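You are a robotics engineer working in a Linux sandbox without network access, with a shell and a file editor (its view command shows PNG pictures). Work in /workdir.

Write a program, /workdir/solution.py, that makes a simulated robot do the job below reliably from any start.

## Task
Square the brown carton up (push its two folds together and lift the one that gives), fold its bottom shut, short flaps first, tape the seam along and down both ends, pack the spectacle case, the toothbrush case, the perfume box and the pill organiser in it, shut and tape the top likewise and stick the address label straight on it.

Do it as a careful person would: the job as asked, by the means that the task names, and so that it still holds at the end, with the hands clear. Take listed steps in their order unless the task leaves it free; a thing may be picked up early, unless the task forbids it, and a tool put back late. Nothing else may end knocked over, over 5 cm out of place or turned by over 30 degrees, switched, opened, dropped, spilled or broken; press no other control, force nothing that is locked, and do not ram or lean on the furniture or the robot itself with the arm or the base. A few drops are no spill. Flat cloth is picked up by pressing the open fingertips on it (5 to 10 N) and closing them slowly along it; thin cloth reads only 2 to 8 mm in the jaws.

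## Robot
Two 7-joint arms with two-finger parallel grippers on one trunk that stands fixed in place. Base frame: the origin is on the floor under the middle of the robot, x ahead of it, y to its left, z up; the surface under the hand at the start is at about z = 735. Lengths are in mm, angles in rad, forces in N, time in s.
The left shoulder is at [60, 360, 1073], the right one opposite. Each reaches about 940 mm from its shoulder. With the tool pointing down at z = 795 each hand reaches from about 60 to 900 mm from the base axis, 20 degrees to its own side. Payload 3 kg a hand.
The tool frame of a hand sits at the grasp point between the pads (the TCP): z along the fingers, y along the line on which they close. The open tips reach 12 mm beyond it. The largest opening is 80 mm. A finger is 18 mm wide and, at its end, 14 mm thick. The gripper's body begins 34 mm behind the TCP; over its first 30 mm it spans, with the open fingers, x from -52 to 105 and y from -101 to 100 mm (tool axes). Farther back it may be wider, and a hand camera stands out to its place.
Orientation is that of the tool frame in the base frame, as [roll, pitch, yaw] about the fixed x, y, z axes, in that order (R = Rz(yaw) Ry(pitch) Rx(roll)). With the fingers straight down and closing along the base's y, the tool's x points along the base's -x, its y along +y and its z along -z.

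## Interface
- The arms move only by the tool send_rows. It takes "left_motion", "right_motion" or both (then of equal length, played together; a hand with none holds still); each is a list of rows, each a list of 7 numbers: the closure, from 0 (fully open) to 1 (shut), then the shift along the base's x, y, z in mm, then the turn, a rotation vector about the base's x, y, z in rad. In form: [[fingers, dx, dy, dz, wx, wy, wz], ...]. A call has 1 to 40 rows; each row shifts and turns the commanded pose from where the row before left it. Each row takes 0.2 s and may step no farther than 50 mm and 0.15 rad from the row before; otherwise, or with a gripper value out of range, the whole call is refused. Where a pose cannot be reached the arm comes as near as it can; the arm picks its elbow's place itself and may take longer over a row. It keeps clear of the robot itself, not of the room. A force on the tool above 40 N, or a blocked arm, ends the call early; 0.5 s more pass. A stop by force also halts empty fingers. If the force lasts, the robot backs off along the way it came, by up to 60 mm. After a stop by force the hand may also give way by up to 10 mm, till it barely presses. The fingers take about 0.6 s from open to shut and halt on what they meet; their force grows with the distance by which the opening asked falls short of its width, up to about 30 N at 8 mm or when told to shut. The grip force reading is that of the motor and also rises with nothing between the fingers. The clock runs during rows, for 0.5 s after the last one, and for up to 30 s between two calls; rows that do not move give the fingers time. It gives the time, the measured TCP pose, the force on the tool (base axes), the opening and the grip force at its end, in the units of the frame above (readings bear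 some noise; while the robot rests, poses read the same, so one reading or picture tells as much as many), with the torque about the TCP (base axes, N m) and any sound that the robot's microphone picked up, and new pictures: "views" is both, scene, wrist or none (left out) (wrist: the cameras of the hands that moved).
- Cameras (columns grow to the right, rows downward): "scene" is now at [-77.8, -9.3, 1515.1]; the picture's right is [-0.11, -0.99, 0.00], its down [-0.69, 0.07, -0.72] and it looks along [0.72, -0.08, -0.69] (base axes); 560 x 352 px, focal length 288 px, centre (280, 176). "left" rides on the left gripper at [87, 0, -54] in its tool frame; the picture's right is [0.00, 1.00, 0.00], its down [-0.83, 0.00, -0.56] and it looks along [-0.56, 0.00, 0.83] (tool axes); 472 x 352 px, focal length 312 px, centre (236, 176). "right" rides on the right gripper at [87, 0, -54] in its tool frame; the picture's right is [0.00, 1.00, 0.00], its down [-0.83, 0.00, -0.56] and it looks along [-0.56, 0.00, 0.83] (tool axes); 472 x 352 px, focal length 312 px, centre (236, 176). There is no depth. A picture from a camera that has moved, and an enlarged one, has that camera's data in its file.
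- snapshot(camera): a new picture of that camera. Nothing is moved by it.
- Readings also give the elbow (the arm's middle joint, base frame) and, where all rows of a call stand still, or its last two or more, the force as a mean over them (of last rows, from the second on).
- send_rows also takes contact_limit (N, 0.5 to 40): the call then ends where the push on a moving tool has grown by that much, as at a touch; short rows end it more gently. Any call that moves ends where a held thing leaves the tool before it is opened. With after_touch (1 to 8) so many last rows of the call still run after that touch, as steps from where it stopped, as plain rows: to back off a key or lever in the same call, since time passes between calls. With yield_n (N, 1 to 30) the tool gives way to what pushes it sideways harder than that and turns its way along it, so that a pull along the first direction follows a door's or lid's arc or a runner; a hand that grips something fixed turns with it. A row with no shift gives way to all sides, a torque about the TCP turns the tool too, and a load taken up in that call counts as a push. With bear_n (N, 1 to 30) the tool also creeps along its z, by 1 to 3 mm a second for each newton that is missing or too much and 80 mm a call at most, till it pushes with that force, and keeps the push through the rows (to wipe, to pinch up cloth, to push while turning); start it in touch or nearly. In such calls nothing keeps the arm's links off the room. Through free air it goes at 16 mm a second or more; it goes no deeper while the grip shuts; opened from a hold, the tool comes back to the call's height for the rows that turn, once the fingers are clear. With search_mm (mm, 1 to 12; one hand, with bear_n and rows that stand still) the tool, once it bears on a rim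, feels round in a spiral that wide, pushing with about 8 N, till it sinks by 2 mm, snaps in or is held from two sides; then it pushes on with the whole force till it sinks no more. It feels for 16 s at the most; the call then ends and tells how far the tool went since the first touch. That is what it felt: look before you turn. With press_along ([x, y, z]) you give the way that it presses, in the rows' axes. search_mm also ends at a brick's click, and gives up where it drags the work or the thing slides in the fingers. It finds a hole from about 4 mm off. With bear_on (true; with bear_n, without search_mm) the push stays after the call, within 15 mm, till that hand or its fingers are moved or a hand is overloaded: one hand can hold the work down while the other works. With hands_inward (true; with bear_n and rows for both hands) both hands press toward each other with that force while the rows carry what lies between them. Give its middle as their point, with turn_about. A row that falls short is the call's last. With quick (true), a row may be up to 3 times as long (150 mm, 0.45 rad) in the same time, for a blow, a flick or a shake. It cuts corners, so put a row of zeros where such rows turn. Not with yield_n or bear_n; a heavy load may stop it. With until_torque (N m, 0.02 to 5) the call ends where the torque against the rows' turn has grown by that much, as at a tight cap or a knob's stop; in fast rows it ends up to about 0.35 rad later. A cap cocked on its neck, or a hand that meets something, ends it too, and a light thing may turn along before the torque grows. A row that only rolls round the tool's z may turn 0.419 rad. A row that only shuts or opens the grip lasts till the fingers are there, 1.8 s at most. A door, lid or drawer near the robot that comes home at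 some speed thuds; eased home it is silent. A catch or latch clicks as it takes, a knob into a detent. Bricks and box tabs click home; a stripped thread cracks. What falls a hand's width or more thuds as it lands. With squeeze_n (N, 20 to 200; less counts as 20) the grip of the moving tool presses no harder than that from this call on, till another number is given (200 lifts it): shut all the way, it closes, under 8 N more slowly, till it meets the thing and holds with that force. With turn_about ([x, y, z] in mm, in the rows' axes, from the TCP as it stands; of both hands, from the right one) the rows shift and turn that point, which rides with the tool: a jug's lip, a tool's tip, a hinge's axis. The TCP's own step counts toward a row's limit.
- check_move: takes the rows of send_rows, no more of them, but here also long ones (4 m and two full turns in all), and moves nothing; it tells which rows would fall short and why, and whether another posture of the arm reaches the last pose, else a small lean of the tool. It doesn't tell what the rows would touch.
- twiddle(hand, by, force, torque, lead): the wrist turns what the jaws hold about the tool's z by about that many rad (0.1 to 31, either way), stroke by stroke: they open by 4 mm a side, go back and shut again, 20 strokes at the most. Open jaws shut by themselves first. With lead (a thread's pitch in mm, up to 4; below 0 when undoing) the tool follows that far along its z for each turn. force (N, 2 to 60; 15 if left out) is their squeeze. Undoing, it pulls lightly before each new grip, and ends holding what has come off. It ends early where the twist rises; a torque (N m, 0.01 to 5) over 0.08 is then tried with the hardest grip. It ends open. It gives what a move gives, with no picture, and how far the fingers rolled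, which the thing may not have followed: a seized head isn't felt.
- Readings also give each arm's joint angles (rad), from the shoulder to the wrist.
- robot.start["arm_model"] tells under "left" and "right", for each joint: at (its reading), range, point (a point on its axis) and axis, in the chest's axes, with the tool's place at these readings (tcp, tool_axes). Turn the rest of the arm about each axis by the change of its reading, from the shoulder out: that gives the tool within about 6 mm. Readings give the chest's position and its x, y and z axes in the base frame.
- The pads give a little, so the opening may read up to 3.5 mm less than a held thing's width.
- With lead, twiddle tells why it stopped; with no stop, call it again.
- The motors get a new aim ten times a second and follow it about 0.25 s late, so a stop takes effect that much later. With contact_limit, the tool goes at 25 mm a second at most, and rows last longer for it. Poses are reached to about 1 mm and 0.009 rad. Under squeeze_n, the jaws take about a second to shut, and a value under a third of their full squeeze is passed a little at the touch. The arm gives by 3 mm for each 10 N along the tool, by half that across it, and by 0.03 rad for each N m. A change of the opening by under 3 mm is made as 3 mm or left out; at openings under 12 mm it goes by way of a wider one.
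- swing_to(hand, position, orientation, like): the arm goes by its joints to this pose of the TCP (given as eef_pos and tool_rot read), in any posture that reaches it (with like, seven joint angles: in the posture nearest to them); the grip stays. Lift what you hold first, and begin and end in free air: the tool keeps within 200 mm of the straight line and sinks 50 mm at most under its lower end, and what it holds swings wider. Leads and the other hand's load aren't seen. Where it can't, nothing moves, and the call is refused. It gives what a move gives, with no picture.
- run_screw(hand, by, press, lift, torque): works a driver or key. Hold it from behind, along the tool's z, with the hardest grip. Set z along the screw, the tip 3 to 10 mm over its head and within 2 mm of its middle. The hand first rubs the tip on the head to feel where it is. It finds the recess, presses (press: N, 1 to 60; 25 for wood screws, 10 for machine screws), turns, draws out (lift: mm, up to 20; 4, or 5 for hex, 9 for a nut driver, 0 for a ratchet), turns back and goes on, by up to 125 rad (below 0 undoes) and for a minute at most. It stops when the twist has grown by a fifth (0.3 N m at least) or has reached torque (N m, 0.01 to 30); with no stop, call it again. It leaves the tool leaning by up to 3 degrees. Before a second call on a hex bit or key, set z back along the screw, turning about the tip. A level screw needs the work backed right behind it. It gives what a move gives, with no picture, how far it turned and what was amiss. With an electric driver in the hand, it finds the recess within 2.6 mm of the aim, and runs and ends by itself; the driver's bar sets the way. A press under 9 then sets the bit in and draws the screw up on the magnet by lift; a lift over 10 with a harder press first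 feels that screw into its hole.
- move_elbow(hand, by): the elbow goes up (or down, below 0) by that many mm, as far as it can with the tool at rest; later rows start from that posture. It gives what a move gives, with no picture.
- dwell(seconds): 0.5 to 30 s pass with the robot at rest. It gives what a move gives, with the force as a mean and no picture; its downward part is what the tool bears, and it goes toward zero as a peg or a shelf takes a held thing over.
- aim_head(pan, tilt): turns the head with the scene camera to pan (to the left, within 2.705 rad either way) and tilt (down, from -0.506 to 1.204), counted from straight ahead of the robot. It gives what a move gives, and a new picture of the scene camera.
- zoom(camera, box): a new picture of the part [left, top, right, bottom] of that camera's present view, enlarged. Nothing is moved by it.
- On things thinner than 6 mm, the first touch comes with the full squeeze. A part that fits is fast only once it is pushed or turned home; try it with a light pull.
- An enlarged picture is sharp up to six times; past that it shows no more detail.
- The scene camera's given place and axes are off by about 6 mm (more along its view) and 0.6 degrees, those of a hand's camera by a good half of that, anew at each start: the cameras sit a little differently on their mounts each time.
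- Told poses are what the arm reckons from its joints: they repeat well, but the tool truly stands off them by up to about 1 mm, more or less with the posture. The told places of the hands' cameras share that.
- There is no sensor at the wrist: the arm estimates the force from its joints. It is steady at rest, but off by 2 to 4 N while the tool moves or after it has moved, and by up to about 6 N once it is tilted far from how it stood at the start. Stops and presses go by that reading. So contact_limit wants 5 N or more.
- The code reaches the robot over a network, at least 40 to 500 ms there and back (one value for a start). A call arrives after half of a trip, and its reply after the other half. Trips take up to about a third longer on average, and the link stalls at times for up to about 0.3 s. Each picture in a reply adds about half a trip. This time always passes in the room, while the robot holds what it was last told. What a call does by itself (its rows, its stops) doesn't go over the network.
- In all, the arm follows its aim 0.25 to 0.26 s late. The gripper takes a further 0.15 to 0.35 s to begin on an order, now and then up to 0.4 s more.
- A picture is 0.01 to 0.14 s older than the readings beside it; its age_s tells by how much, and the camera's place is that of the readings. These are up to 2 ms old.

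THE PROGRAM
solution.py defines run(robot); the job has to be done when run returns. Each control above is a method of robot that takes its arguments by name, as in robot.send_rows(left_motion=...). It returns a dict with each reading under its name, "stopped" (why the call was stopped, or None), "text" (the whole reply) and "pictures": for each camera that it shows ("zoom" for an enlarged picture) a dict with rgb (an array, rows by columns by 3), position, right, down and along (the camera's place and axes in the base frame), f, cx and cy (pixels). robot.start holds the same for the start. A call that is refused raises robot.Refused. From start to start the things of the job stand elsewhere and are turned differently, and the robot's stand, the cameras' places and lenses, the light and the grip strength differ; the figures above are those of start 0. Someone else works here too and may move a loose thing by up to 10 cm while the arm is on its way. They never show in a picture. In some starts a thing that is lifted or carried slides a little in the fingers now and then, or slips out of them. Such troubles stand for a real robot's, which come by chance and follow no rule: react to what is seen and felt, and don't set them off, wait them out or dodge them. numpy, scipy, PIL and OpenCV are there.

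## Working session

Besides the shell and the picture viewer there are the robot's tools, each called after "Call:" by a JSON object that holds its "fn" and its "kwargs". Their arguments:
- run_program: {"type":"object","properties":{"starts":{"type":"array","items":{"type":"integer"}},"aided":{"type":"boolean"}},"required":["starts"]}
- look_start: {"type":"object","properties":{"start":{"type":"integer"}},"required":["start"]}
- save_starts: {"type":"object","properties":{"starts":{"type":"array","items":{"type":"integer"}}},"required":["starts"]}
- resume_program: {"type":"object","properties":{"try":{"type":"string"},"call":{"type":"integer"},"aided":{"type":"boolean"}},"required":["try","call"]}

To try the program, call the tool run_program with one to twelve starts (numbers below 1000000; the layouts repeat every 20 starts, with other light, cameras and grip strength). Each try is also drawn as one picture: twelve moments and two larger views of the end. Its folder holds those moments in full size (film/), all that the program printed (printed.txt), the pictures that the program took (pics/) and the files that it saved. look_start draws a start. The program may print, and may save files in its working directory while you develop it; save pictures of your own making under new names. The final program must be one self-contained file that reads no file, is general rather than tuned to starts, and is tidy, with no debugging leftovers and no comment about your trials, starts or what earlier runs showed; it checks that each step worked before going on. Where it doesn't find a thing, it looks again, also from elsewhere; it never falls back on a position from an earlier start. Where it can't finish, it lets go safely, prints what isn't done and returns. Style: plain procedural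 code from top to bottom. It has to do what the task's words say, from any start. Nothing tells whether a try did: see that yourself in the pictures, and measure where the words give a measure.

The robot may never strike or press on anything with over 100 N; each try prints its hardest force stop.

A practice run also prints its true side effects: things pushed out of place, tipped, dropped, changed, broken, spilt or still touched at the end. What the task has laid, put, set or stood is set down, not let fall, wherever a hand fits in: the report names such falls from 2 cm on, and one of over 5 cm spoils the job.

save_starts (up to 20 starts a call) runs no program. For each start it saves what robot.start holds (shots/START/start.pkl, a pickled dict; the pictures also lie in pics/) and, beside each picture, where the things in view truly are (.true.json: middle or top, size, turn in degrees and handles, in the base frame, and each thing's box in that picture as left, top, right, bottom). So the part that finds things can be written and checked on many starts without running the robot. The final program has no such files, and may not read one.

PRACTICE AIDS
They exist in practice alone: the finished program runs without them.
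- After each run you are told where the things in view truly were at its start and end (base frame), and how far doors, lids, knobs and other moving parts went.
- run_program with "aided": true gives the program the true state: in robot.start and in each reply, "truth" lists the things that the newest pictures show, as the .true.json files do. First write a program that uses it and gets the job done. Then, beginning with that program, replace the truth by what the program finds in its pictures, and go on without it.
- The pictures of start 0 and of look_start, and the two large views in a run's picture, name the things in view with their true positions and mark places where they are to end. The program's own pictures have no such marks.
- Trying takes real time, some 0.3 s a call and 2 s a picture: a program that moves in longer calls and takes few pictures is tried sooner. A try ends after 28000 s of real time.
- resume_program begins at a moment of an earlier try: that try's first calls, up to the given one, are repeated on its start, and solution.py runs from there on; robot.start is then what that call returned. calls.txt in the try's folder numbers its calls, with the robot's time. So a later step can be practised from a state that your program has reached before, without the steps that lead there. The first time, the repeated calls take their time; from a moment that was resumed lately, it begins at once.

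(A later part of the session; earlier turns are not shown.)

```bash
cd /workdir; cat src/e_routes.py src/f_move.py src/g_look.py
```

```text
# ---------------------------------------------------------------- routes

def tip_at(point, z, side, closure):
    """The waypoint that puts the middle between the fingertips on a point."""
    R = tool(z, side)
    return point - 12 * R[:, 2], R, closure


def raised(waypoint, shift):
    return (waypoint[0] + shift, *waypoint[1:])


def carton_axes(place, upright):
    """The seam's direction u, the direction w to its right, and points from the middle of the upper hinge lines."""
    u, w = heading(place[2])
    return u, w, lambda a, b, h: vec(place[0], place[1], TABLE + RIM[upright] + h) + u * a + w * b


def half_diagonal(angle):
    """How far the flat carton's two folds are from its middle when they have opened by this angle."""
    return np.hypot(HALF_LONG + HALF_WIDE * cos(angle), HALF_WIDE * sin(angle))


def squaring_routes(flat, goal):
    """Stages of (step, {hand: route}) that square the flat carton up and stand it at goal, bottom flaps up."""
    def pair(middle, frame, left, right, lean):
        ways = []
        for side, offset in ((1, left), (-1, right)):
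            R = frame @ turn(vec(1, 0, 0), -side * lean) @ tool(-UP, vec(0, side, 0))
            ways.append((middle + frame @ offset - R @ vec(-9, 0, 12), R, .45))
        return ways

    def folds(angle, push):
        """Where the two folds are when the walls have opened by this angle and the right fold has risen."""
        tilt = angle * .415
        return (vec(-12, 205 - 240 * (1 - cos(tilt)) - push, 3.5 + 240 * sin(tilt) + min(angle, 1)),
                vec(-12, -205 + 170 * (1 - cos(angle - tilt)) + push, 9 + 170 * sin(angle - tilt) - min(angle, 3)))

    def lying(angle, push, height=0):
        return pair(vec(flat[0], flat[1], TABLE + height), turn(UP, flat[2]), *folds(angle, push), 7)

    def carried(x, y, z, angle, lean, roll, yaw):
        half = half_diagonal(angle) - 2
        return pair(vec(x, y, z), turn(UP, yaw) @ turn(vec(0, 1, 0), roll), vec(-12, half, 0), vec(-12, -half, 0), lean)

    start = vec(flat[0], flat[1], TABLE) + turn(UP, flat[2]) @ (sum(folds(60, 3)) / 2 * vec(0, 1, 1))
    air, down = vec(goal[0] - 50, goal[1] + 40, 950), vec(goal[0], goal[1], TABLE + HALF_HIGH + FLAP + .5)
    yaw = goal[2] - 53
    keys = np.array([(*start, 60, 7, 0, flat[2]), (*(start + air)[:2] / 2, 940, 75, 50, 0, flat[2] / 2),
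                     (*air, 85, 90, 0, 0), (*air, 95, 90, 90, 0), (*down + 26 * UP, 126, 90, 90, yaw),
                     (*down, 126, 90, 90, yaw), (*down, 60, 90, 90, yaw)])
    stages = [(45, [lying(0, -9, 130)]), (15, [lying(0, -9, 45), lying(0, -9, 10)]), (5, [lying(0, -9)]), (4, [lying(0, 7)]),
              (5, [lying(6, 7), lying(12, 7), lying(20, 6), lying(28, 5)]), (10, [lying(45, 4), lying(60, 3)])]
    for a, b, n in zip(keys, keys[1:], (16, 12, 20, 14, 5, 20)):
        stages.append((45, [carried(*key) for key in np.linspace(a, b, n + 1)[1:]]))
    stages.append((45, [[raised(way, 150 * UP) for way in stages[-1][1][-1]]]))
    return [(step, {hand: [both[i] for both in ways] for i, hand in enumerate(HANDS)}) for step, ways in stages]


def bending_route(hand, place, shear, goal, angle):
    """One hand's part in pushing the standing carton's folds together till they open by this angle, and leaving it at goal."""
    def fold(place, opened, height):
        out = heading(place[2] + 35 - shear / 3)[0] * (1 if hand == 'left' else -1)
        middle = vec(place[0], place[1], TABLE + 150 + height)
        return tip_at(middle + out * half_diagonal(opened), -out * cos(15) - UP * sin(15), UP, .72)

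    return ([fold(place, 55 - shear, 150), fold(place, 55 - shear, 0), fold(place, 110, 0)]
            + [fold(goal, angle, 0), fold(goal, 55, 0), fold(goal, 55, 150)])


def tucking_route(hand, place, side):
    """One hand's part in bending a short bottom flap far inward, where it keeps the carton square."""
    u, w, at = carton_axes(place, False)
    out = u * np.sign(u[1]) * (1 if hand == 'left' else -1)

    def finger(angle):
        lean = np.interp(angle, [-20, 30, 128], [14, 20, 32])
        point = at(0, -26 * side, -CARD) + out * HALF_LONG + 46 * (UP * cos(angle) - out * sin(angle))
        point += (out * cos(angle) + UP * sin(angle)) * (CARD + 14 * abs(cos(angle + lean)))
        return tip_at(point, -out * sin(lean) - UP * cos(lean), w * side, 1.)

    above = raised(finger(-20), 70 * UP)
    return [above] + [finger(a) for a in (*np.linspace(-20, 128, 20), 110, 90, 70, 50)] + [above]


def dragging_routes(place, goal, upright, flaps):
    """Routes that pinch one of the flaps (0 to 3, standing up) and drag the carton to goal, clear of the table's edge."""
    routes = []
    spin = wrap(goal[2] - place[2])
    for flap in flaps:
        def pinch(share, height, closure):
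            x, y, yaw = place + share * vec(goal[0] - place[0], goal[1] - place[1], spin)
            inside = S['table'][0] + 118 - 2 * abs(yaw - 90) if 0 < share < 1 and not upright else 0
            u, w, at = carton_axes((max(x, inside), y, yaw), upright)
            if flap % 2:
                return at((2 - flap) * (HALF_LONG + CARD / 2), 0, 60 + height), tool(-UP, w), closure
            return at(0, (1 - flap) * (HALF_WIDE + CARD / 2), 67 + height), tool(-UP, u), closure

        route = [pinch(0, 90, .4), pinch(0, 0, .4)] + [pinch(s, 0, 1) for s in np.linspace(0, 1, 9)] + [pinch(1, 0, .4), pinch(1, 90, .4)]
        routes += [route, other_way(route)]
    return routes


def closing_routes(place, upright, flaps):
    """The parts of both hands in shutting the upper flaps, which stand at these angles."""
    u, w, at = carton_axes(place, upright)
    far, near = flaps[0], flaps[2]

    def level(depth, b, h, closure, pitch, roll=0):
        side = UP * cos(roll) - w * sin(roll)
        return tip_at(at(HALF_LONG - depth, b, h), -u * cos(pitch) - side * sin(pitch), side, closure)

    def pinch(angle, closure, depth=33):
        return level(depth, HALF_WIDE - 68 * sin(angle) + 1.75 * cos(angle), 68 * cos(angle) + 1.75 * sin(angle), closure, 8, angle)

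    def straddle(depth, b, h):
        return tip_at(at(depth + 40 - HALF_LONG, b, h) + 9 * leaning[:, 0], leaning[:, 2], w, 0.)

    def above(a, b, h):
        return tip_at(at(a, b, h), -UP, -u, 0.)

    def hook(angle, depth, gap):
        """One open finger behind the near long flap, depth below its edge."""
        edge = at(50, -HALF_WIDE, 0) + (w * sin(angle) + UP * cos(angle)) * FLAP - (w * cos(angle) - UP * sin(angle)) * CARD
        back, across = w * sin(angle * .45) + UP * cos(angle * .45), w * cos(angle * .45) - UP * sin(angle * .45)
        return tip_at(edge + across * (40 - gap) - back * depth, -back, -u, 0.)

    leaning = tool(w * sin(25) - UP * cos(25), w)
    near_short = [(-15, 10, 130), (-15, 10, 62), (-3, 10, 62), (29, 10, 55), (52, 6, 35), (56, 6, 29)]
    far_short = [(-25, 130), (-15, 58), (0, 58), (34, 54), (34, 25), (34, -8)]
    held = straddle(80, 2, -6)
    return {
        'shorts': {'left': [level(d, 40, h + 8.5, 1., 15) for d, h in far_short], 'right': [straddle(*x) for x in near_short]},
        'hold shorts': {'right': [straddle(63, 2, 11), straddle(80, 2, 7), held]},
        'reach long': {'left': [level(-20, 40, 25, 1., 15), pinch(far, .3, -20), pinch(far, .3)]},
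        'first long': {'left': [pinch(a, 1.) for a in np.linspace(far, 62, int((62 - far) / 8) + 1)]},
        'cross over': {'right': [raised(held, UP * h - w * 15) for h in (25, 125)] + [above(50, -57, 120)] * int(near < -20)
                       + [hook(near, -35, 16), hook(near, 22, 16)]},
        'second long': {'right': [hook(a, 16 - a / 10, 0) for a in np.arange(near + 10, -4, 10)]
                        + [above(50, 70 * sin(a) - 3.5 * cos(a) - 45, 70 * cos(a) + 3.5 * sin(a)) for a in (10, 20, 32, 43)] + [above(50, 0, 36)]},
        'let go': {'left': [pinch(62, .75), pinch(62, .75, -20)]},
        'press': {'right': [above(50, 0, 3)]},
        'reach seam': {'left': [level(-20, 0, 40, 0., 20), level(30, 0, 25, 0., 20)]},
        'take over': {'left': [level(30, 0, 3, 0., 20)]},
        'shift': {'right': [above(50, 0, 40), above(-85, 0, 40), above(-85, 0, 10)]},
        'press again': {'right': [above(-85, 0, -1)]}}


def hold(place, upright, beside, height):
    """The left hand's waypoint over the shut flaps: across the seam, or beside the way of the tape gun."""
    u, w, at = carton_axes(place, upright)
    a, b, bearing, lean, closure = (60, 60, 18, 45, .4) if beside else (58, -2, 42, 24, 0.)
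    out = w * cos(bearing) + u * sin(bearing)
    return tip_at(at(a, b, height + 2 + 9 * sin(lean)), -out * sin(lean) - UP * cos(lean), out, closure)


# The right hand's pose in the tape gun's frame, and the arm's posture at the beginning of a strip.
GUN_GRASP = vec(56, 0, 2.5), tool(vec(sin(28), 0, -cos(28)), vec(1, 0, 0))
TAPING_POSTURE = vec(1.35, .75, -1.5, 1.8, 1.86, .91, -1.52)


def taping_routes(place, upright):
    """The parts of the tape gun's way up one end, along the seam and down the other end, its roller just off the card."""
    u, w, at = carton_axes(place, upright)

    def roller(a, h, tilt):
        nose = -u * sin(tilt) - UP * cos(tilt)
        frame = np.column_stack([nose, np.cross(-w, nose), -w])
        return at(a, 0, h) + frame @ (GUN_GRASP[0] - ROLLER), frame @ GUN_GRASP[1], 1.

    parts = {'come': [(-160, 130, -10), (-160, 70, -25), (-152, -65, -25)],
             'first end': [(-142, -65, -25), (-140, -35, -25), (-139, -3, -25)],
             'first edge': [(-128, 16, -25), (-121, 20, -25)],
             'seam': np.linspace((-112, 18, -25), (-60, 18, 0), 6),
             'rest of seam': [*np.linspace((-30, 18, 4), (60, 18, 15), 4), *np.linspace((70, 18, 20), (112, 18, 38), 5)],
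             'second edge': [(122, 15, 50), (133, 13, 56), (140, 3, 58)],
             'second end': [(139, -9, 58), (138, -30, 58), (136, -63, 58)],
             'leave': [(170, -50, 50), (170, 60, 45), (60, 80, 15), (-160, 130, -10)]}
    return {name: [roller(*x) for x in ways] for name, ways in parts.items()}


def hanging_route(place, side):
    """The way from the lying tape gun's butt up to where it hangs along the fingers, with the camera toward its nose (1) or butt."""
    route = []
    for swung, above in [(angle, 0) for angle in range(0, 61, 10)] + [(60, 75)]:
        frame = turn(UP, place[2]) @ turn(vec(1, 0, 0), -22 * sin(swung) * sin(place[2]))
        route.append((vec(place[0], place[1], TABLE + GUN_HEIGHT) + frame @ vec(245 - 271 * cos(swung), 0, 271 * sin(swung) + above),
                      frame @ tool(vec(sin(swung / 2.2), 0, -cos(swung / 2.2)), vec(side, 0, 0)), 1.))
    return route


def turning_route(hand, place, goal):
    """One hand's part in turning the carton over about a diagonal, with a corner between its fingers."""
    def corner(middle, bearing, roll, pitch, gap):
        axis = heading(bearing)[0]
        out = axis if hand == 'left' else -axis
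        z = -out * cos(pitch) - UP * sin(pitch)
        return tip_at(middle + out * (135.3 + gap + 9 * sin(pitch)), z, turn(axis, roll) @ -UP, .55)

    first, last = (place[2] - 32.8) % 180, 92
    start, end = vec(place[0], place[1], TABLE + 126), vec(goal[0], goal[1], TABLE + 74)
    air = (start + end) / 2 + UP * 116
    return ([corner(start + 110 * UP, first, 0, 15, 50), corner(start, first, 0, 15, 30)]
            + [corner(start + h * UP, first, 0, 15, -3) for h in (0, 15)]
            + [corner(air, (first + last) / 2, roll, 0, -3) for roll in range(0, 181, 15)]
            + [corner(end + h * UP, last, 180, 15, gap) for h, gap in ((15, -3), (0, -3), (0, 35), (110, 55))])


def spreading_route(hand, place, upright):
    """One hand's part in bending a long flap far outward, so that it stays out of the way."""
    u, w, at = carton_axes(place, upright)
    out = w * np.sign(w[1]) * (1 if hand == 'left' else -1)
    near = out[0] < 0

    def finger(angle):
        lean = np.interp(angle, [0, 60, 130], [30, 10, 10] if near else [0, -5, -5])
        point = at(0, 0, 0) + out * (HALF_WIDE - max(0, lean - angle) * .3) + np.interp(angle, [0, 60], [65, 55]) * (out * sin(angle) + UP * cos(angle))
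        return tip_at(point + (UP * sin(angle) - out * cos(angle)) * 9 * abs(cos(angle + lean)), -out * sin(lean) - UP * cos(lean), out, 1.)

    return ([raised(finger(-10), 90 * UP + out * 80 * near), raised(finger(-10), 45 * UP)]
            + [finger(a) for a in (-10, 15, 30, 45, 60, 75, 90, 110, 130, 110, 90, 60)] + [raised(finger(60), 120 * UP)])


# ---------------------------------------------------------------- moving

def call(name, **arguments):
    try:
        reply = getattr(S['robot'], name)(**arguments)
    except S['robot'].Refused as refusal:
        raise RuntimeError('%s was refused: %s' % (name, refusal))
    S.update(reply)
    if 'left the tool' in (reply.get('stopped') or ''):
        S['held'] = {}
    return reply


def pose(hand):
    return vec(*S[hand + '_eef_pos']), Rotation.from_euler('xyz', S[hand + '_tool_rot']).as_matrix()


def joints(hand):
    return vec(*S[hand + '_joint angles'])


def other(hand):
    return HANDS[hand == 'left']


def move(routes, step=45, angle=.14, **options):
    """Play the hands' routes together. True if it ended at a touch that was asked for; any other stop is an error."""
    rows, aim = {hand: [] for hand in routes}, dict(S['aim'])
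    for ways in zip(*routes.values()):
        changes = {}
        for hand, way in zip(routes, ways):
            changes[hand] = np.r_[way[0] - aim[hand][0], Rotation.from_matrix(way[1] @ aim[hand][1].T).as_rotvec()]
            aim[hand] = way[:2]
            S['closure'][hand] = way[2] if len(way) > 2 else S['closure'][hand]
        n = int(max(max(np.linalg.norm(c[:3]) / step, np.linalg.norm(c[3:]) / angle) for c in changes.values()) - 1e-6) + 1
        for hand in routes:
            rows[hand] += [np.r_[S['closure'][hand], changes[hand] / n].tolist()] * n
    count = len(rows[hand])
    for part in np.array_split(np.arange(count), (count + 39) // 40):
        stopped = call('send_rows', **{hand + '_motion': rows[hand][part[0]:part[-1] + 1] for hand in routes}, **options)['stopped']
        if stopped:
            break
    for hand in routes:
        S['aim'][hand] = pose(hand) if stopped or 'bear_n' in options else aim[hand]
    if stopped and 'as much as was asked' not in stopped:
        raise RuntimeError('a move was stopped: ' + stopped)
    return bool(stopped)


def go(hand, *route, **options):
    return move({hand: route}, **options)


def shift(hand, by, **options):
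    return go(hand, raised(S['aim'][hand], by), **options)


def grip(hand, closure, **options):
    go(hand, (*S['aim'][hand], closure), **options)
    return S[hand + '_width']


def bear_down(hand, force):
    """Press down and keep the push while the other hand works."""
    go(hand, *[S['aim'][hand]] * 8, bear_n=force, press_along=[0, 0, -1], bear_on=True)


def lift_off(hand, by):
    """End such a push."""
    shift(hand, by, step=15)
    S['aim'][hand] = pose(hand)


def crowding(gap, wanted):
    return 10 * np.clip(1 - gap / wanted, 0, None) ** 2


def room_boxes():
    """The wall to the right of the table and the door frame that stands out from it."""
    near, right, _ = S['table']
    return [block((-500, right - 500, 0), (1500, right - 15, 2500)), block((-500, right - 500, 0), (near + 10, right + 105, 2500))]


def strain(hand, q, avoid=()):
    """How near the postures come to the joints' limits, the room, the things and the balls to avoid."""
    margin = np.minimum(q - LIMITS[:, 0], LIMITS[:, 1] - q)
    margin[..., 3] = np.minimum(margin[..., 3], q[..., 3] - .45)
    balls = arm_balls(hand, q)
    boxes = room_boxes() + [box for name in ('carton', 'label') for box in S['boxes'].get(name, ())]
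    gap = np.minimum(distance(balls, boxes), balls[..., 2] - TABLE - 45) - ARM_RADII
    cost = crowding(margin, .35).sum(-1) + crowding(gap.min(-1), 30)
    if len(avoid):
        squares = (balls ** 2).sum(-1)[..., None] - 2 * balls @ avoid[:, :3].T + (avoid[:, :3] ** 2).sum(1)
        cost += crowding(((np.sqrt(np.maximum(squares, 0)) - avoid[:, 3]).min(-1) - ARM_RADII).min(-1), 50)
    return cost


def plan(hand, routes, avoid=(), like=None):
    """The easiest of the routes, as (cost, the posture to begin it in, route)."""
    best = (np.inf, None, None)
    for route in routes:
        poses = dense(route)
        q = postures(hand, *poses[0])
        if len(q):
            path = track(hand, q, poses)
            miss = np.linalg.norm(chain(hand, path)[-1][0] - np.array([p for p, _ in poses])[:, None], axis=-1)
            cost = (strain(hand, path, avoid) + miss ** 2).max(0)
            if like is None:
                cost += .5 * (path[..., 1:3] ** 2).sum(-1).mean(0) + .05 * ((q - REST) ** 2).sum(1)
            else:
                cost += 10 * ((q - like) ** 2).sum(1)
            if cost.min() < best[0]:
                best = (cost.min(), q[cost.argmin()], route)
    return best


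def swing_straight(hand, q, splits=3):
    """Go to a posture by the joints, in halves where the whole way is refused."""
    p, R = chain(hand, q)[-1]
    try:
        reply = call('swing_to', hand=hand, position=p.tolist(), orientation=Rotation.from_matrix(R).as_euler('xyz').tolist(), like=q.tolist())
    except RuntimeError:
        if not splits:
            raise
        swing_straight(hand, (joints(hand) + q) / 2, splits - 1)
        return swing_straight(hand, q, splits - 1)
    S['aim'][hand] = pose(hand)
    if reply['stopped']:
        raise RuntimeError('a swing was stopped: ' + reply['stopped'])


def swing(hand, q):
    """Go to a posture: along a straight line with a load, and by way of higher ones if the direct way comes near something."""
    def nearest(q, goal):
        return np.clip(track(hand, q, between(chain(hand, q)[-1], goal, 40, .15))[-1, 0], LIMITS[:, 0] + .1, LIMITS[:, 1] - .1)

    def higher(q):
        return nearest(q, raised(chain(hand, q)[-1], 120 * UP))

    def cost(way):
        path = np.vstack([np.linspace(a, b, 14)[1:] for a, b in zip([now] + way, way)])
        fingers = np.vstack([hand_balls(p, R) for p, R in zip(*chain(hand, path)[-1])])
        apart = np.linalg.norm(fingers[:, None, :3] - arm[:, :3], axis=-1) - fingers[:, 3:] - arm[:, 3]
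        return strain(hand, path, arm).max() + crowding(min(room(fingers, boxes), apart.min()), 30)

    now = joints(hand)
    if np.abs(q - now).max() < .02:
        return
    arm = np.vstack([np.c_[arm_balls(other(hand), joints(other(hand))), ARM_RADII], hand_balls(*pose(other(hand)))])
    boxes = room_boxes() + things()
    ways = [[q], [higher(q), q], [higher(now), q], [higher(now), higher(q), q], [REST, q], [higher(now), REST, higher(q), q]]
    costs = [cost(way) + .5 * len(way) for way in ways]
    if hand in S['held']:
        line = between(chain(hand, now)[-1], chain(hand, q)[-1], 150, .5)
        ways.append([nearest(start, goal) for start, goal in zip(np.linspace(now, q, len(line) + 1)[1:], line[:-1])] + [q])
        costs.append(cost(ways[-1]) - 5)
    for posture in ways[np.argmin(costs)]:
        if np.abs(posture - joints(hand)).max() > .01:
            swing_straight(hand, posture)


def enter(hand, routes, **options):
    """Swing to the beginning of the easiest route and give that route."""
    cost, q, route = plan(hand, routes, **options)
    if cost > 100:
        raise RuntimeError('out of the reach of the %s arm' % hand)
    swing(hand, q)
    go(hand, route[0])
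    return route


def rest(*hands):
    for hand in hands or HANDS:
        swing(hand, REST)


def set_down(hand, there):
    """Lower what a hand holds till it touches or is there, let it go and go up again."""
    above = S['aim'][hand]
    if go(hand, raised(there, 25 * UP), step=5, contact_limit=10):
        raise RuntimeError('something is in the way of what the hand holds')
    go(hand, raised(there, -3 * UP), step=3, contact_limit=6)
    del S['held'][hand]
    grip(hand, 1 - (S[hand + '_width'] + 10) / 80, squeeze_n=200)
    go(hand, above, step=25)


def let_go(*hands):
    """Set down what these hands still hold, open them and take them out of the way, as far as each of these can be done."""
    def lower_carton():
        move({hand: [raised(S['aim'][hand], (TABLE + 70 - S['aim'][hand][0][2]) * UP)] for hand in HANDS}, 5, contact_limit=10)

    def put_back(hand):
        grasp = S['held'][hand]
        shift(hand, 100 * UP, step=20)
        set_down(hand, enter(hand, [[raised(grasp, 200 * UP), grasp]])[1])

    def withdraw(hand):
        S['held'].pop(hand, None)
        grip(hand, min(S['closure'][hand], .7), squeeze_n=200)
        if S['aim'][hand][0][2] < TABLE + 330:
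            shift(hand, 10 * UP - 45 * S['aim'][hand][1][:, 2], step=10)
            shift(hand, 90 * UP, step=25)

    for hand in hands:
        S['aim'][hand] = pose(hand)
    if len(S['held']) == 2:
        parts = [(lower_carton,)]
    else:
        parts = [(put_back, hand) for hand in hands if hand in S['held'] and S[hand + '_width'] > 5]
    for part, *arguments in parts + [(part, hand) for part in (withdraw, rest) for hand in hands]:
        try:
            part(*arguments)
        except RuntimeError as trouble:
            print('While letting go,', trouble)


def attempt(step, *arguments, hands=HANDS, tries=3):
    """Do a step; where it goes wrong, let go with these hands and begin it again."""
    for _ in range(tries - 1):
        try:
            return step(*arguments)
        except RuntimeError as trouble:
            print('Trying again, because', trouble)
            let_go(*hands)
    return step(*arguments)


# ---------------------------------------------------------------- finding things

def head_view():
    S['head'] = make_view('scene', call('snapshot', camera='scene')['pictures']['scene'])
    return S['head']


def zoom_view(place, z, half):
    """An enlarged picture of the head camera that spans half mm to either side of a place."""
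    pixel, depth = project(S['head'], vec(place[0], place[1], z))
    whole = vec(*S['head']['rgb'].shape[1::-1]) / 2
    size = whole * min(half * S['head']['f'] / depth / whole[0], 1)
    middle = np.clip(pixel, size, 2 * whole - size)
    box = np.r_[middle - size, middle + size].astype(int).tolist()
    return make_view('scene', call('zoom', camera='scene', box=box)['pictures']['zoom'])


def hand_view(hand):
    return make_view(hand, call('snapshot', camera=hand)['pictures'][hand])


def views_round(hand, place, stations):
    """A hand's pictures of a place, taken from above at these (bearing toward its own side, height)."""
    def station(bearing, z):
        out = heading(bearing if hand == 'left' else -bearing)[0]
        wish = vec(place[0], place[1], z) + 200 * out, tool(-UP, out), 0.
        inward = unit((SHOULDER[hand] - wish[0]) * vec(1, 1, 0))
        return raised(wish, inward * next((by for by in range(0, 300, 15) if in_reach(hand, raised(wish, inward * (by - 20)))), 300))

    route = [station(*x) for x in stations]
    views = []
    for waypoint in enter(hand, [route]):
        go(hand, waypoint)
        views.append(hand_view(hand))
    rest(hand)
    if hand not in S['white']:
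        set_white(views)
    return views


def table_edges(view):
    """The table's near, right and left edge, where its top stands out most from the floor."""
    def rise(profile):
        return np.nan_to_num(profile[6:] - profile[:-6])

    x, y = np.arange(440., 1040, 4), np.arange(-980., 720, 4)
    points = np.stack([*np.meshgrid(x, y, indexing='ij'), np.full((len(x), len(y)), TABLE)], -1)
    grey = sample(view['rgb'].min(2), project(view, points)[0])
    near = x[3 + rise(np.percentile(grey[:72, 95:295], 70, axis=1)).argmax()]
    steps, y = rise(np.percentile(grey[(x > near + 10) & (x < near + 300)], 70, axis=0)), y[3:-3]
    fitting = np.abs(y - y[:, None] - TABLE_LENGTH) < 50
    right, left = np.unravel_index(((steps[:, None] - steps) * fitting).argmax(), fitting.shape)
    return near, y[right], y[left]


def looks(name):
    """How a thing looks: its models, colours, height, area in a picture and the yaws to try."""
    if name in ITEMS:
        (length, width, height), rounding = ITEMS[name]
        return ([lambda x, y, yaw: brick(x, y, yaw, (length - rounding, width - rounding, height))],
                [name], TABLE + height / 2, .7 * length * (width + height), (0, 60, 120))
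    return {'flat carton': ([flat_carton], ['carton'], TABLE + 8, 72000, (0,)),
            'tape gun': ([gun, overturned_gun], ['gun'], TABLE + GUN_HEIGHT, 12000, range(-90, 270, 60)),
            'label': ([label], ['label', 'paper'], TABLE + LABEL_HEIGHT, 4500, (0,))}[name]


def past_carton(*views):
    """These views without what the standing carton covers."""
    if 'carton' not in S['boxes']:
        return views
    return [dict(view, hidden=view['hidden'] | (silhouette(view, S['boxes']['carton']) > 0)) for view in views]


def sightings(name, hands):
    """Ever wider looks for a thing, as (views, places where it may be)."""
    _, colours, z, area, _ = looks(name)
    half = 140 + .7 * area ** .5
    if name in S['place']:
        yield past_carton(zoom_view(S['place'][name], z, half), *map(hand_view, hands)), [S['place'][name]]
    rest(*hands or HANDS)
    for spot in patches(*past_carton(head_view()), colours[0], z, area):
        yield past_carton(zoom_view(spot, z, half)), []
    for y, hand in product((330, 450, 0), hands or HANDS):
        yield past_carton(*views_round(hand, (760, y if hand == 'left' else -y), [(180, 1100)])), []


def note(name, place):
    S['place'][name] = place
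    if name in ITEMS:
        S['boxes'][name] = brick(*place, ITEMS[name][0])
    else:
        S['boxes'][name] = {'flat carton': flat_carton, 'tape gun': gun, 'label': feeder}[name](*place)
    return place


def locate(name, *hands):
    """Find a thing on the table with the head camera and those of these hands, and note where and how it lies."""
    models, colours, z, area, yaws = looks(name)
    for views, starts in sightings(name, hands):
        spots, fits = patches(views[0], colours[0], z, area), []
        for model in models:
            guesses = starts + [(*(spot - model(0, 0, yaw).mean((0, 1)))[:2], yaw) for spot in spots for yaw in yaws]
            fits += [(*fit(model, guess, (50, 50, 30), colour, views), model)
                     for guess in search(model, guesses, colours[0], views)[:2] for colour in colours]
        place, match, model = max(fits, key=lambda result: result[1], default=(None, 0, None))
        if match > .5:
            S['overturned'][name] = model != models[0]
            return note(name, place)
    raise RuntimeError('the %s is not to be seen' % name)


def measure_carton(flaps, *hands):
    """Measure the standing carton, whose upper flaps should stand at these angles. Gives its place and their angles."""
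    def model(*values):
        return carton(*values, upright=S['upright'])

    guess, z = S['place']['carton'], TABLE + RIM[S['upright']] - 40
    for wide in (False, True):
        views = [zoom_view(guess, z, 450 if wide else 300)] + [hand_view(hand) for hand in hands]
        starts = [(*spot[:2], yaw) for spot in patches(views[0], 'carton', z, 60000) for yaw in range(0, 180, 45)] if wide else [guess]
        start = search(model, [(*place, *flaps, 0) for place in starts + [guess] * wide], 'carton', views)[0]
        values, match = fit(model, start, (30, 30, 15, 12, 12, 12, 12, 8), 'carton', views, (14, 8, 4, 4))
        if match > .55:
            if not 0 <= values[2] < 180:
                values = np.r_[values[:2], values[2] % 180, np.roll(values[3:7], 2), values[7]]
            S['place']['carton'], S['boxes']['carton'], S['shear'] = values[:3], model(*values), values[7]
            return values[:3], values[3:7]
    raise RuntimeError('the carton does not stand as it should')


def things(*but):
    """The boxes of all known things but these."""
    return [box for name, boxes in S['boxes'].items() if name not in but for box in boxes]


def roomiest(wish, xs, ys, gap):
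    """The place, shifted from wish by one of the xs and ys, that best keeps gap(shift) at 15 mm or more."""
    shifts = [vec(x, y, 0) for x in xs for y in ys]
    return wish + max(shifts, key=lambda by: min(gap(by), 15) - .06 * np.linalg.norm(by))
```

```bash
cd /workdir; sed -n 1,300p src/h_steps.py
```

```text
# ---------------------------------------------------------------- loose things

def survey():
    """Find the table and the things on it, and measure on the flat carton how the cameras sit on their mounts."""
    for hand in HANDS:
        swing_straight(hand, REST)
    S['head'] = make_view('scene', call('aim_head', pan=0, tilt=.72)['pictures']['scene'])
    S['table'] = table_edges(S['head'])
    set_white([S['head']])
    flat = locate('flat carton')
    views = [view for hand in HANDS for view in views_round(hand, flat, ((80, 1060), (140, 1130), (195, 1080)))]
    views.append(zoom_view(flat, TABLE, 330))
    flat, match = fit(flat_carton, flat, (50, 50, 20), 'carton', views, (25, 14, 8, 4, 4), ('scene',) + HANDS)
    if match < .7:
        S['mount'] = {camera: np.zeros(6) for camera in S['mount']}
        raise RuntimeError('the pictures of the flat carton disagree')
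    note('flat carton', flat)
    S['table'] = table_edges(S['head'])
    for name in (*ITEMS, 'tape gun', 'label'):
        locate(name)


def moved(name, before, after):
    """Whether two places of a thing differ by more than the hands allow for."""
    return np.linalg.norm((after - before)[:2]) > 2.5 or abs(wrap(after[2] - before[2])) > (3 if name in ITEMS else 1.5)


def approach(name, routes_to):
    """Bring the hands to the beginning of routes to a thing, till it is seen from there to lie where they expect it."""
    for _ in range(6):
        before = S['place'][name]
        routes = {hand: enter(hand, choices) for hand, choices in routes_to(before).items()}
        there = {hand: joints(hand) for hand in routes}
        if not moved(name, before, locate(name, *routes)) and all(np.allclose(joints(hand), q, atol=.02) for hand, q in there.items()):
            return routes
    raise RuntimeError('the %s does not keep still' % name)


def reach(routes, step=5):
    """Move where nothing should be in the way."""
    if move(routes, step, contact_limit=9):
        raise RuntimeError('something is in the way of the fingers')


def grasps(name, place, hand):
    """Ways down to an item's long sides: the plain ones where they have room and are in reach, or else the next best."""
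    (_, width, height), _ = ITEMS[name]
    along, across = heading(place[2])
    away = unit((place - SHOULDER[hand]) * vec(1, 1, 0))
    ways = []
    for (spare, aside), lean, side in product(((24, 0), (14, 0), (24, 5), (24, -5)),
                                              (0 * UP, .18 * across, -.18 * across, .19 * away, .37 * away), (along, -along)):
        grasp = tip_at(vec(place[0], place[1], TABLE + height - 13) + across * aside, lean - UP, side, 1 - (width + spare) / 80)
        merit = min(room(hand_balls(*grasp), things(name)), 4) - (24 - spare + abs(aside)) / 20 - 6 * np.linalg.norm(lean)
        if in_reach(hand, raised(grasp, 225 * UP)):
            ways.append((merit, [raised(grasp, 120 * UP), grasp]))
    return [way for merit, way in ways if merit > max(merit for merit, _ in ways) - .2]


def hand_for(name):
    return HANDS[int(S['place'][name][1] < np.mean(S['table'][1:]))]


def take(name):
    """Lift an item a little with the hand on its side of the table. Gives that hand and its pose at the grasp."""
    (_, width, height), _ = ITEMS[name]
    hand = hand_for(name)
    grasp = approach(name, lambda place: {hand: grasps(name, place, hand)})[hand][1]
    go(hand, raised(grasp, 45 * UP))
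    reach({hand: [grasp]})
    grip(hand, 1., squeeze_n=20)
    S['held'][hand] = grasp[:2]
    del S['boxes'][name]
    shift(hand, 55 * UP, step=12)
    if S[hand + '_width'] < min(width, height) - 6:
        raise RuntimeError('the fingers missed the ' + name)
    return hand, grasp[:2]


def clear_away(name, needed):
    """Put an item aside if it lies within the balls that are needed."""
    def gap(by):
        corners = S['boxes'][name][0] + by
        inside = min((corners.min(0)[:2] - (near, right)).min(), left - corners[:, 1].max())
        return min(room(needed, S['boxes'][name], -by), room(specks(S['boxes'][name]), things(name), by) - 8, inside + 5)

    near, right, left = S['table']
    if name not in S['boxes']:
        locate(name)
    for _ in range(3):
        if room(needed, S['boxes'][name]) > 3:
            return
        goal = roomiest(S['place'][name], range(-100, 61, 10), range(-120, 121, 10), gap)
        hand, grasp = take(name)
        by = (goal - S['place'][name]) * vec(1, 1, 0)
        shift(hand, by, step=25)
        set_down(hand, raised(grasp, by))
        note(name, goal)
        shift(hand, 65 * UP)
        locate(name, hand)
        rest(hand)
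    raise RuntimeError('there is no room for the ' + name)


# ---------------------------------------------------------------- the carton

def holding_plan(place):
    """The cost of taping the carton at a place, and the left arm's posture beside the way of the right one."""
    poses = dense([way for ways in taping_routes(place, S['upright']).values() for way in ways])[::2]
    taping, q, _ = plan('right', [poses], like=TAPING_POSTURE)
    if q is None:
        return np.inf, None
    arm = [np.c_[arm_balls('right', q), ARM_RADII] for q in track('right', q, poses)[:, 0]]
    holding, q, _ = plan('left', [[hold(place, S['upright'], True, 0)]], np.vstack(arm + [hand_balls(*p)[[6, 18, 22]] for p in poses]))
    return taping + holding, q


def closing_site():
    """Where both arms can shut and tape the carton, clear of the feeder, the tape gun, the wall and the table's edge."""
    near, right, _ = S['table']
    upright = S['upright']
    least = near + (70 if upright else 90)
    x = max(least, 685, 0 if upright else min(near + 115, 710))
    wish = vec(x, np.clip(max(S['place']['tape gun'][1] + 290, right + 605), np.interp(x, [700, 730], [-95, -25]), -20), 126)
    parts = closing_routes(wish, upright, SPREAD if upright else TUCKED).values()
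    routes = [[way for part in parts for way in part.get(hand, ())] for hand in HANDS] + [[hold(wish, upright, True, 0)]]
    if not upright:
        routes += [turning_route(hand, wish, wish)[:4] for hand in HANDS]
    balls = np.vstack([swept(route) for route in routes] + [footprint(wish)])
    boxes = [*S['boxes']['label'], *S['boxes']['tape gun']]
    site = roomiest(wish, np.arange(0, max(least - x, -40) - 1, -10), range(-40, 31, 10), lambda by: room(balls, boxes, by))
    return min((site + vec(0, 0, spin) for spin in (0, -3, 3)), key=lambda place: holding_plan(place + vec(5, -5, 0))[0])


def footprint(place):
    """Balls round the table's part in which the standing carton turns."""
    return np.array([(place[0] + 140 * cos(a), place[1] + 140 * sin(a), TABLE + 12, 12) for a in range(0, 360, 8)])


def slide_flat(goal):
    """Slide the flat carton under the right hand's open fingertips."""
    def routes_to(flat):
        press = tip_at(vec(flat[0], flat[1], TABLE + 25), -UP, heading(flat[2] + 180)[0], 0.)
        route = [raised(press, 150 * UP), press]
        return {'right': [route, other_way(route)]}

    go('right', approach('flat carton', routes_to)['right'][1])
    shift('right', -25 * UP, step=2, contact_limit=7)
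    bear_down('right', 8)
    shift('right', (goal - S['place']['flat carton']) * vec(1, 1, 0), step=4, bear_n=8)
    lift_off('right', 150 * UP)
    rest('right')


def make_room(site):
    """Slide the flat carton and shift the items till the hands have room to square it up and stand it at site."""
    def hands(flat, stages):
        return np.vstack([swept([way for _, routes in squaring_routes(flat, site)[stages] for way in routes[hand]]) for hand in HANDS])

    for _ in range(5):
        goal = flat = locate('flat carton')
        at_folds, fixed = hands(flat, slice(6)), [*S['boxes']['label'], *S['boxes']['tape gun']]
        if room(at_folds, fixed) < 2:
            xs = np.arange(0, np.clip(S['table'][0] + 70 - flat[0], -70, -1), -10)
            goal = roomiest(flat, xs, range(-50, 51, 10), lambda by: room(at_folds, fixed, by))
        slide = (goal != flat).any()
        needed = [hands(goal, slice(None)), footprint(site)] + [specks(flat_carton(*goal)) + vec(0, 0, 0, 8)] * int(slide)
        for place in pulling_places(S['place']['tape gun']):
            needed += [hand_balls(*at_gun(place, 0, .38)), specks(gun(*place))]
        for name in ITEMS:
            attempt(clear_away, name, np.vstack(needed))
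        if not slide:
            return
        slide_flat(goal)
    raise RuntimeError('there is no room at the folds')


def square_up():
    """Push the folds together, open the carton and stand it on its top flaps."""
    def routes_to(flat):
        return {hand: [[way for _, routes in squaring_routes(flat, site) for way in routes[hand]]] for hand in HANDS}

    site = S['site'] = vec(*closing_site()[:2], 64)
    make_room(site)
    approach('flat carton', routes_to)
    for i, (step, routes) in enumerate(squaring_routes(S['place']['flat carton'], site)):
        move(routes, step)
        if i == 5:
            if S['left_contact_force'][1] - S['right_contact_force'][1] < 2:
                raise RuntimeError('the carton did not open')
            S['held'] = dict.fromkeys(HANDS)
    S['held'] = {}
    del S['boxes']['flat carton']
    S['place']['carton'], S['boxes']['carton'] = site, carton(*site)
    rest()
    measure_carton(OPEN)


def confirm(flaps):
    """Make sure, with the hands about to touch it, that the carton still stands where it was measured."""
    before = S['place']['carton']
    change = measure_carton(flaps)[0] - before
    if np.linalg.norm(change[:2]) > 10 or abs(wrap(change[2])) > 5:
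        raise RuntimeError('the carton has been moved')
    S['place']['carton'] = before


def bend_square():
    """Push the folds together once more where the carton has sprung back too far or stands askew."""
    angle = 127
    for _ in range(4):
        place, _ = measure_carton(OPEN)
        if S['shear'] < 5 and np.linalg.norm((place - S['site']) * vec(1, 1, 3)) < 45:
            return
        routes = {hand: enter(hand, [bending_route(hand, place, S['shear'], S['site'], angle)]) for hand in HANDS}
        confirm(OPEN)
        for part, step in ((slice(1, 2), 25), (slice(2, 5), 6), (slice(5, 6), 45)):
            move({hand: route[part] for hand, route in routes.items()}, step, .04)
        S['place']['carton'], S['boxes']['carton'] = S['site'], carton(*S['site'])
        rest()
        angle += 4
    raise RuntimeError('the carton does not stay square')


def tuck_short_flaps():
    place, _ = measure_carton(OPEN)
    routes = min(({hand: tucking_route(hand, place, side) for hand in HANDS} for side in (1, -1)),
                 key=lambda routes: sum(plan(hand, [route])[0] for hand, route in routes.items()))
    for hand, route in routes.items():
        enter(hand, [route])
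    confirm(OPEN)
    move(routes, 20)
    rest()
    measure_carton(TUCKED)


def drag(goal, flaps, slack=10):
    """Drag the carton by a flap that stands up, till it is within slack of goal."""
    for _ in range(4):
        place, angles = measure_carton(flaps)
        if np.linalg.norm((goal - place)[:2]) < slack and abs(wrap(goal[2] - place[2])) < .3 * slack:
            return place, angles
        routes = dragging_routes(place, goal, S['upright'], (1, 3) if S['upright'] else (0, 2))
        hand = min(HANDS, key=lambda hand: plan(hand, routes)[0])
        route = enter(hand, routes)
        confirm(flaps)
        go(hand, route[1], step=20)
        grip(hand, 1.)
        go(hand, *route[2:-2], step=15, angle=.08)
        grip(hand, .4)
        go(hand, route[-1])
        S['place']['carton'] = goal
        S['boxes']['carton'] = carton(*goal, *flaps, upright=S['upright'])
        rest(hand)
    raise RuntimeError('the carton does not follow the hand')


def fold():
    """Shut the upper flaps, the short ones first, and leave the left hand holding them down."""
    upright = S['upright']
    place, flaps = drag(closing_site(), SPREAD if upright else TUCKED)
    parts = closing_routes(place, upright, flaps)
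    for hand in HANDS:
        enter(hand, [[way for part in parts.values() for way in part.get(hand, ())]])
    confirm(flaps)
    move(parts['shorts'], 10)
    move(parts['hold shorts'], 6)
    move(parts['reach long'], 20)
    if not 1.5 < grip('left', 1.) < 8:
        raise RuntimeError('the fingers missed the long flap')
    for name, step in (('first long', 6), ('cross over', 30), ('second long', 8)):
        move(parts[name], step)
    grip('left', .75)
    for name, step in (('let go', 10), ('press', 6), ('reach seam', 20), ('take over', 4), ('shift', 30), ('press again', 3)):
        move(parts[name], step)
    shift('left', 20 * UP)
    shift('left', heading(place[2])[0] * 80 + 100 * UP)
    hold_seam(measure_carton(SHUT)[0])
    shift('right', 130 * UP)
    rest('right')
    if measure_carton(SHUT)[1].min() < 78:
        raise RuntimeError('the flaps are not shut')


def hold_seam(place):
    """Hold the flaps down with the left hand, in a posture that will leave the right arm room to tape."""
    def at(beside, height):
        return hold(place, S['upright'], beside, height)

    u, w = heading(place[2])
    above = raised(at(False, 120), u * 60 + w * 40)
    q = holding_plan(place)[1]
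    if q is None:
        raise RuntimeError('the carton stands out of reach')
    swing('left', track('left', q, dense([at(True, 0), at(True, 35), at(False, 35), at(False, 0), above]))[-1, 0])
    go('left', at(False, 30), at(False, 4), step=20)
    bear_down('left', 18)
    S['beside'] = False
```

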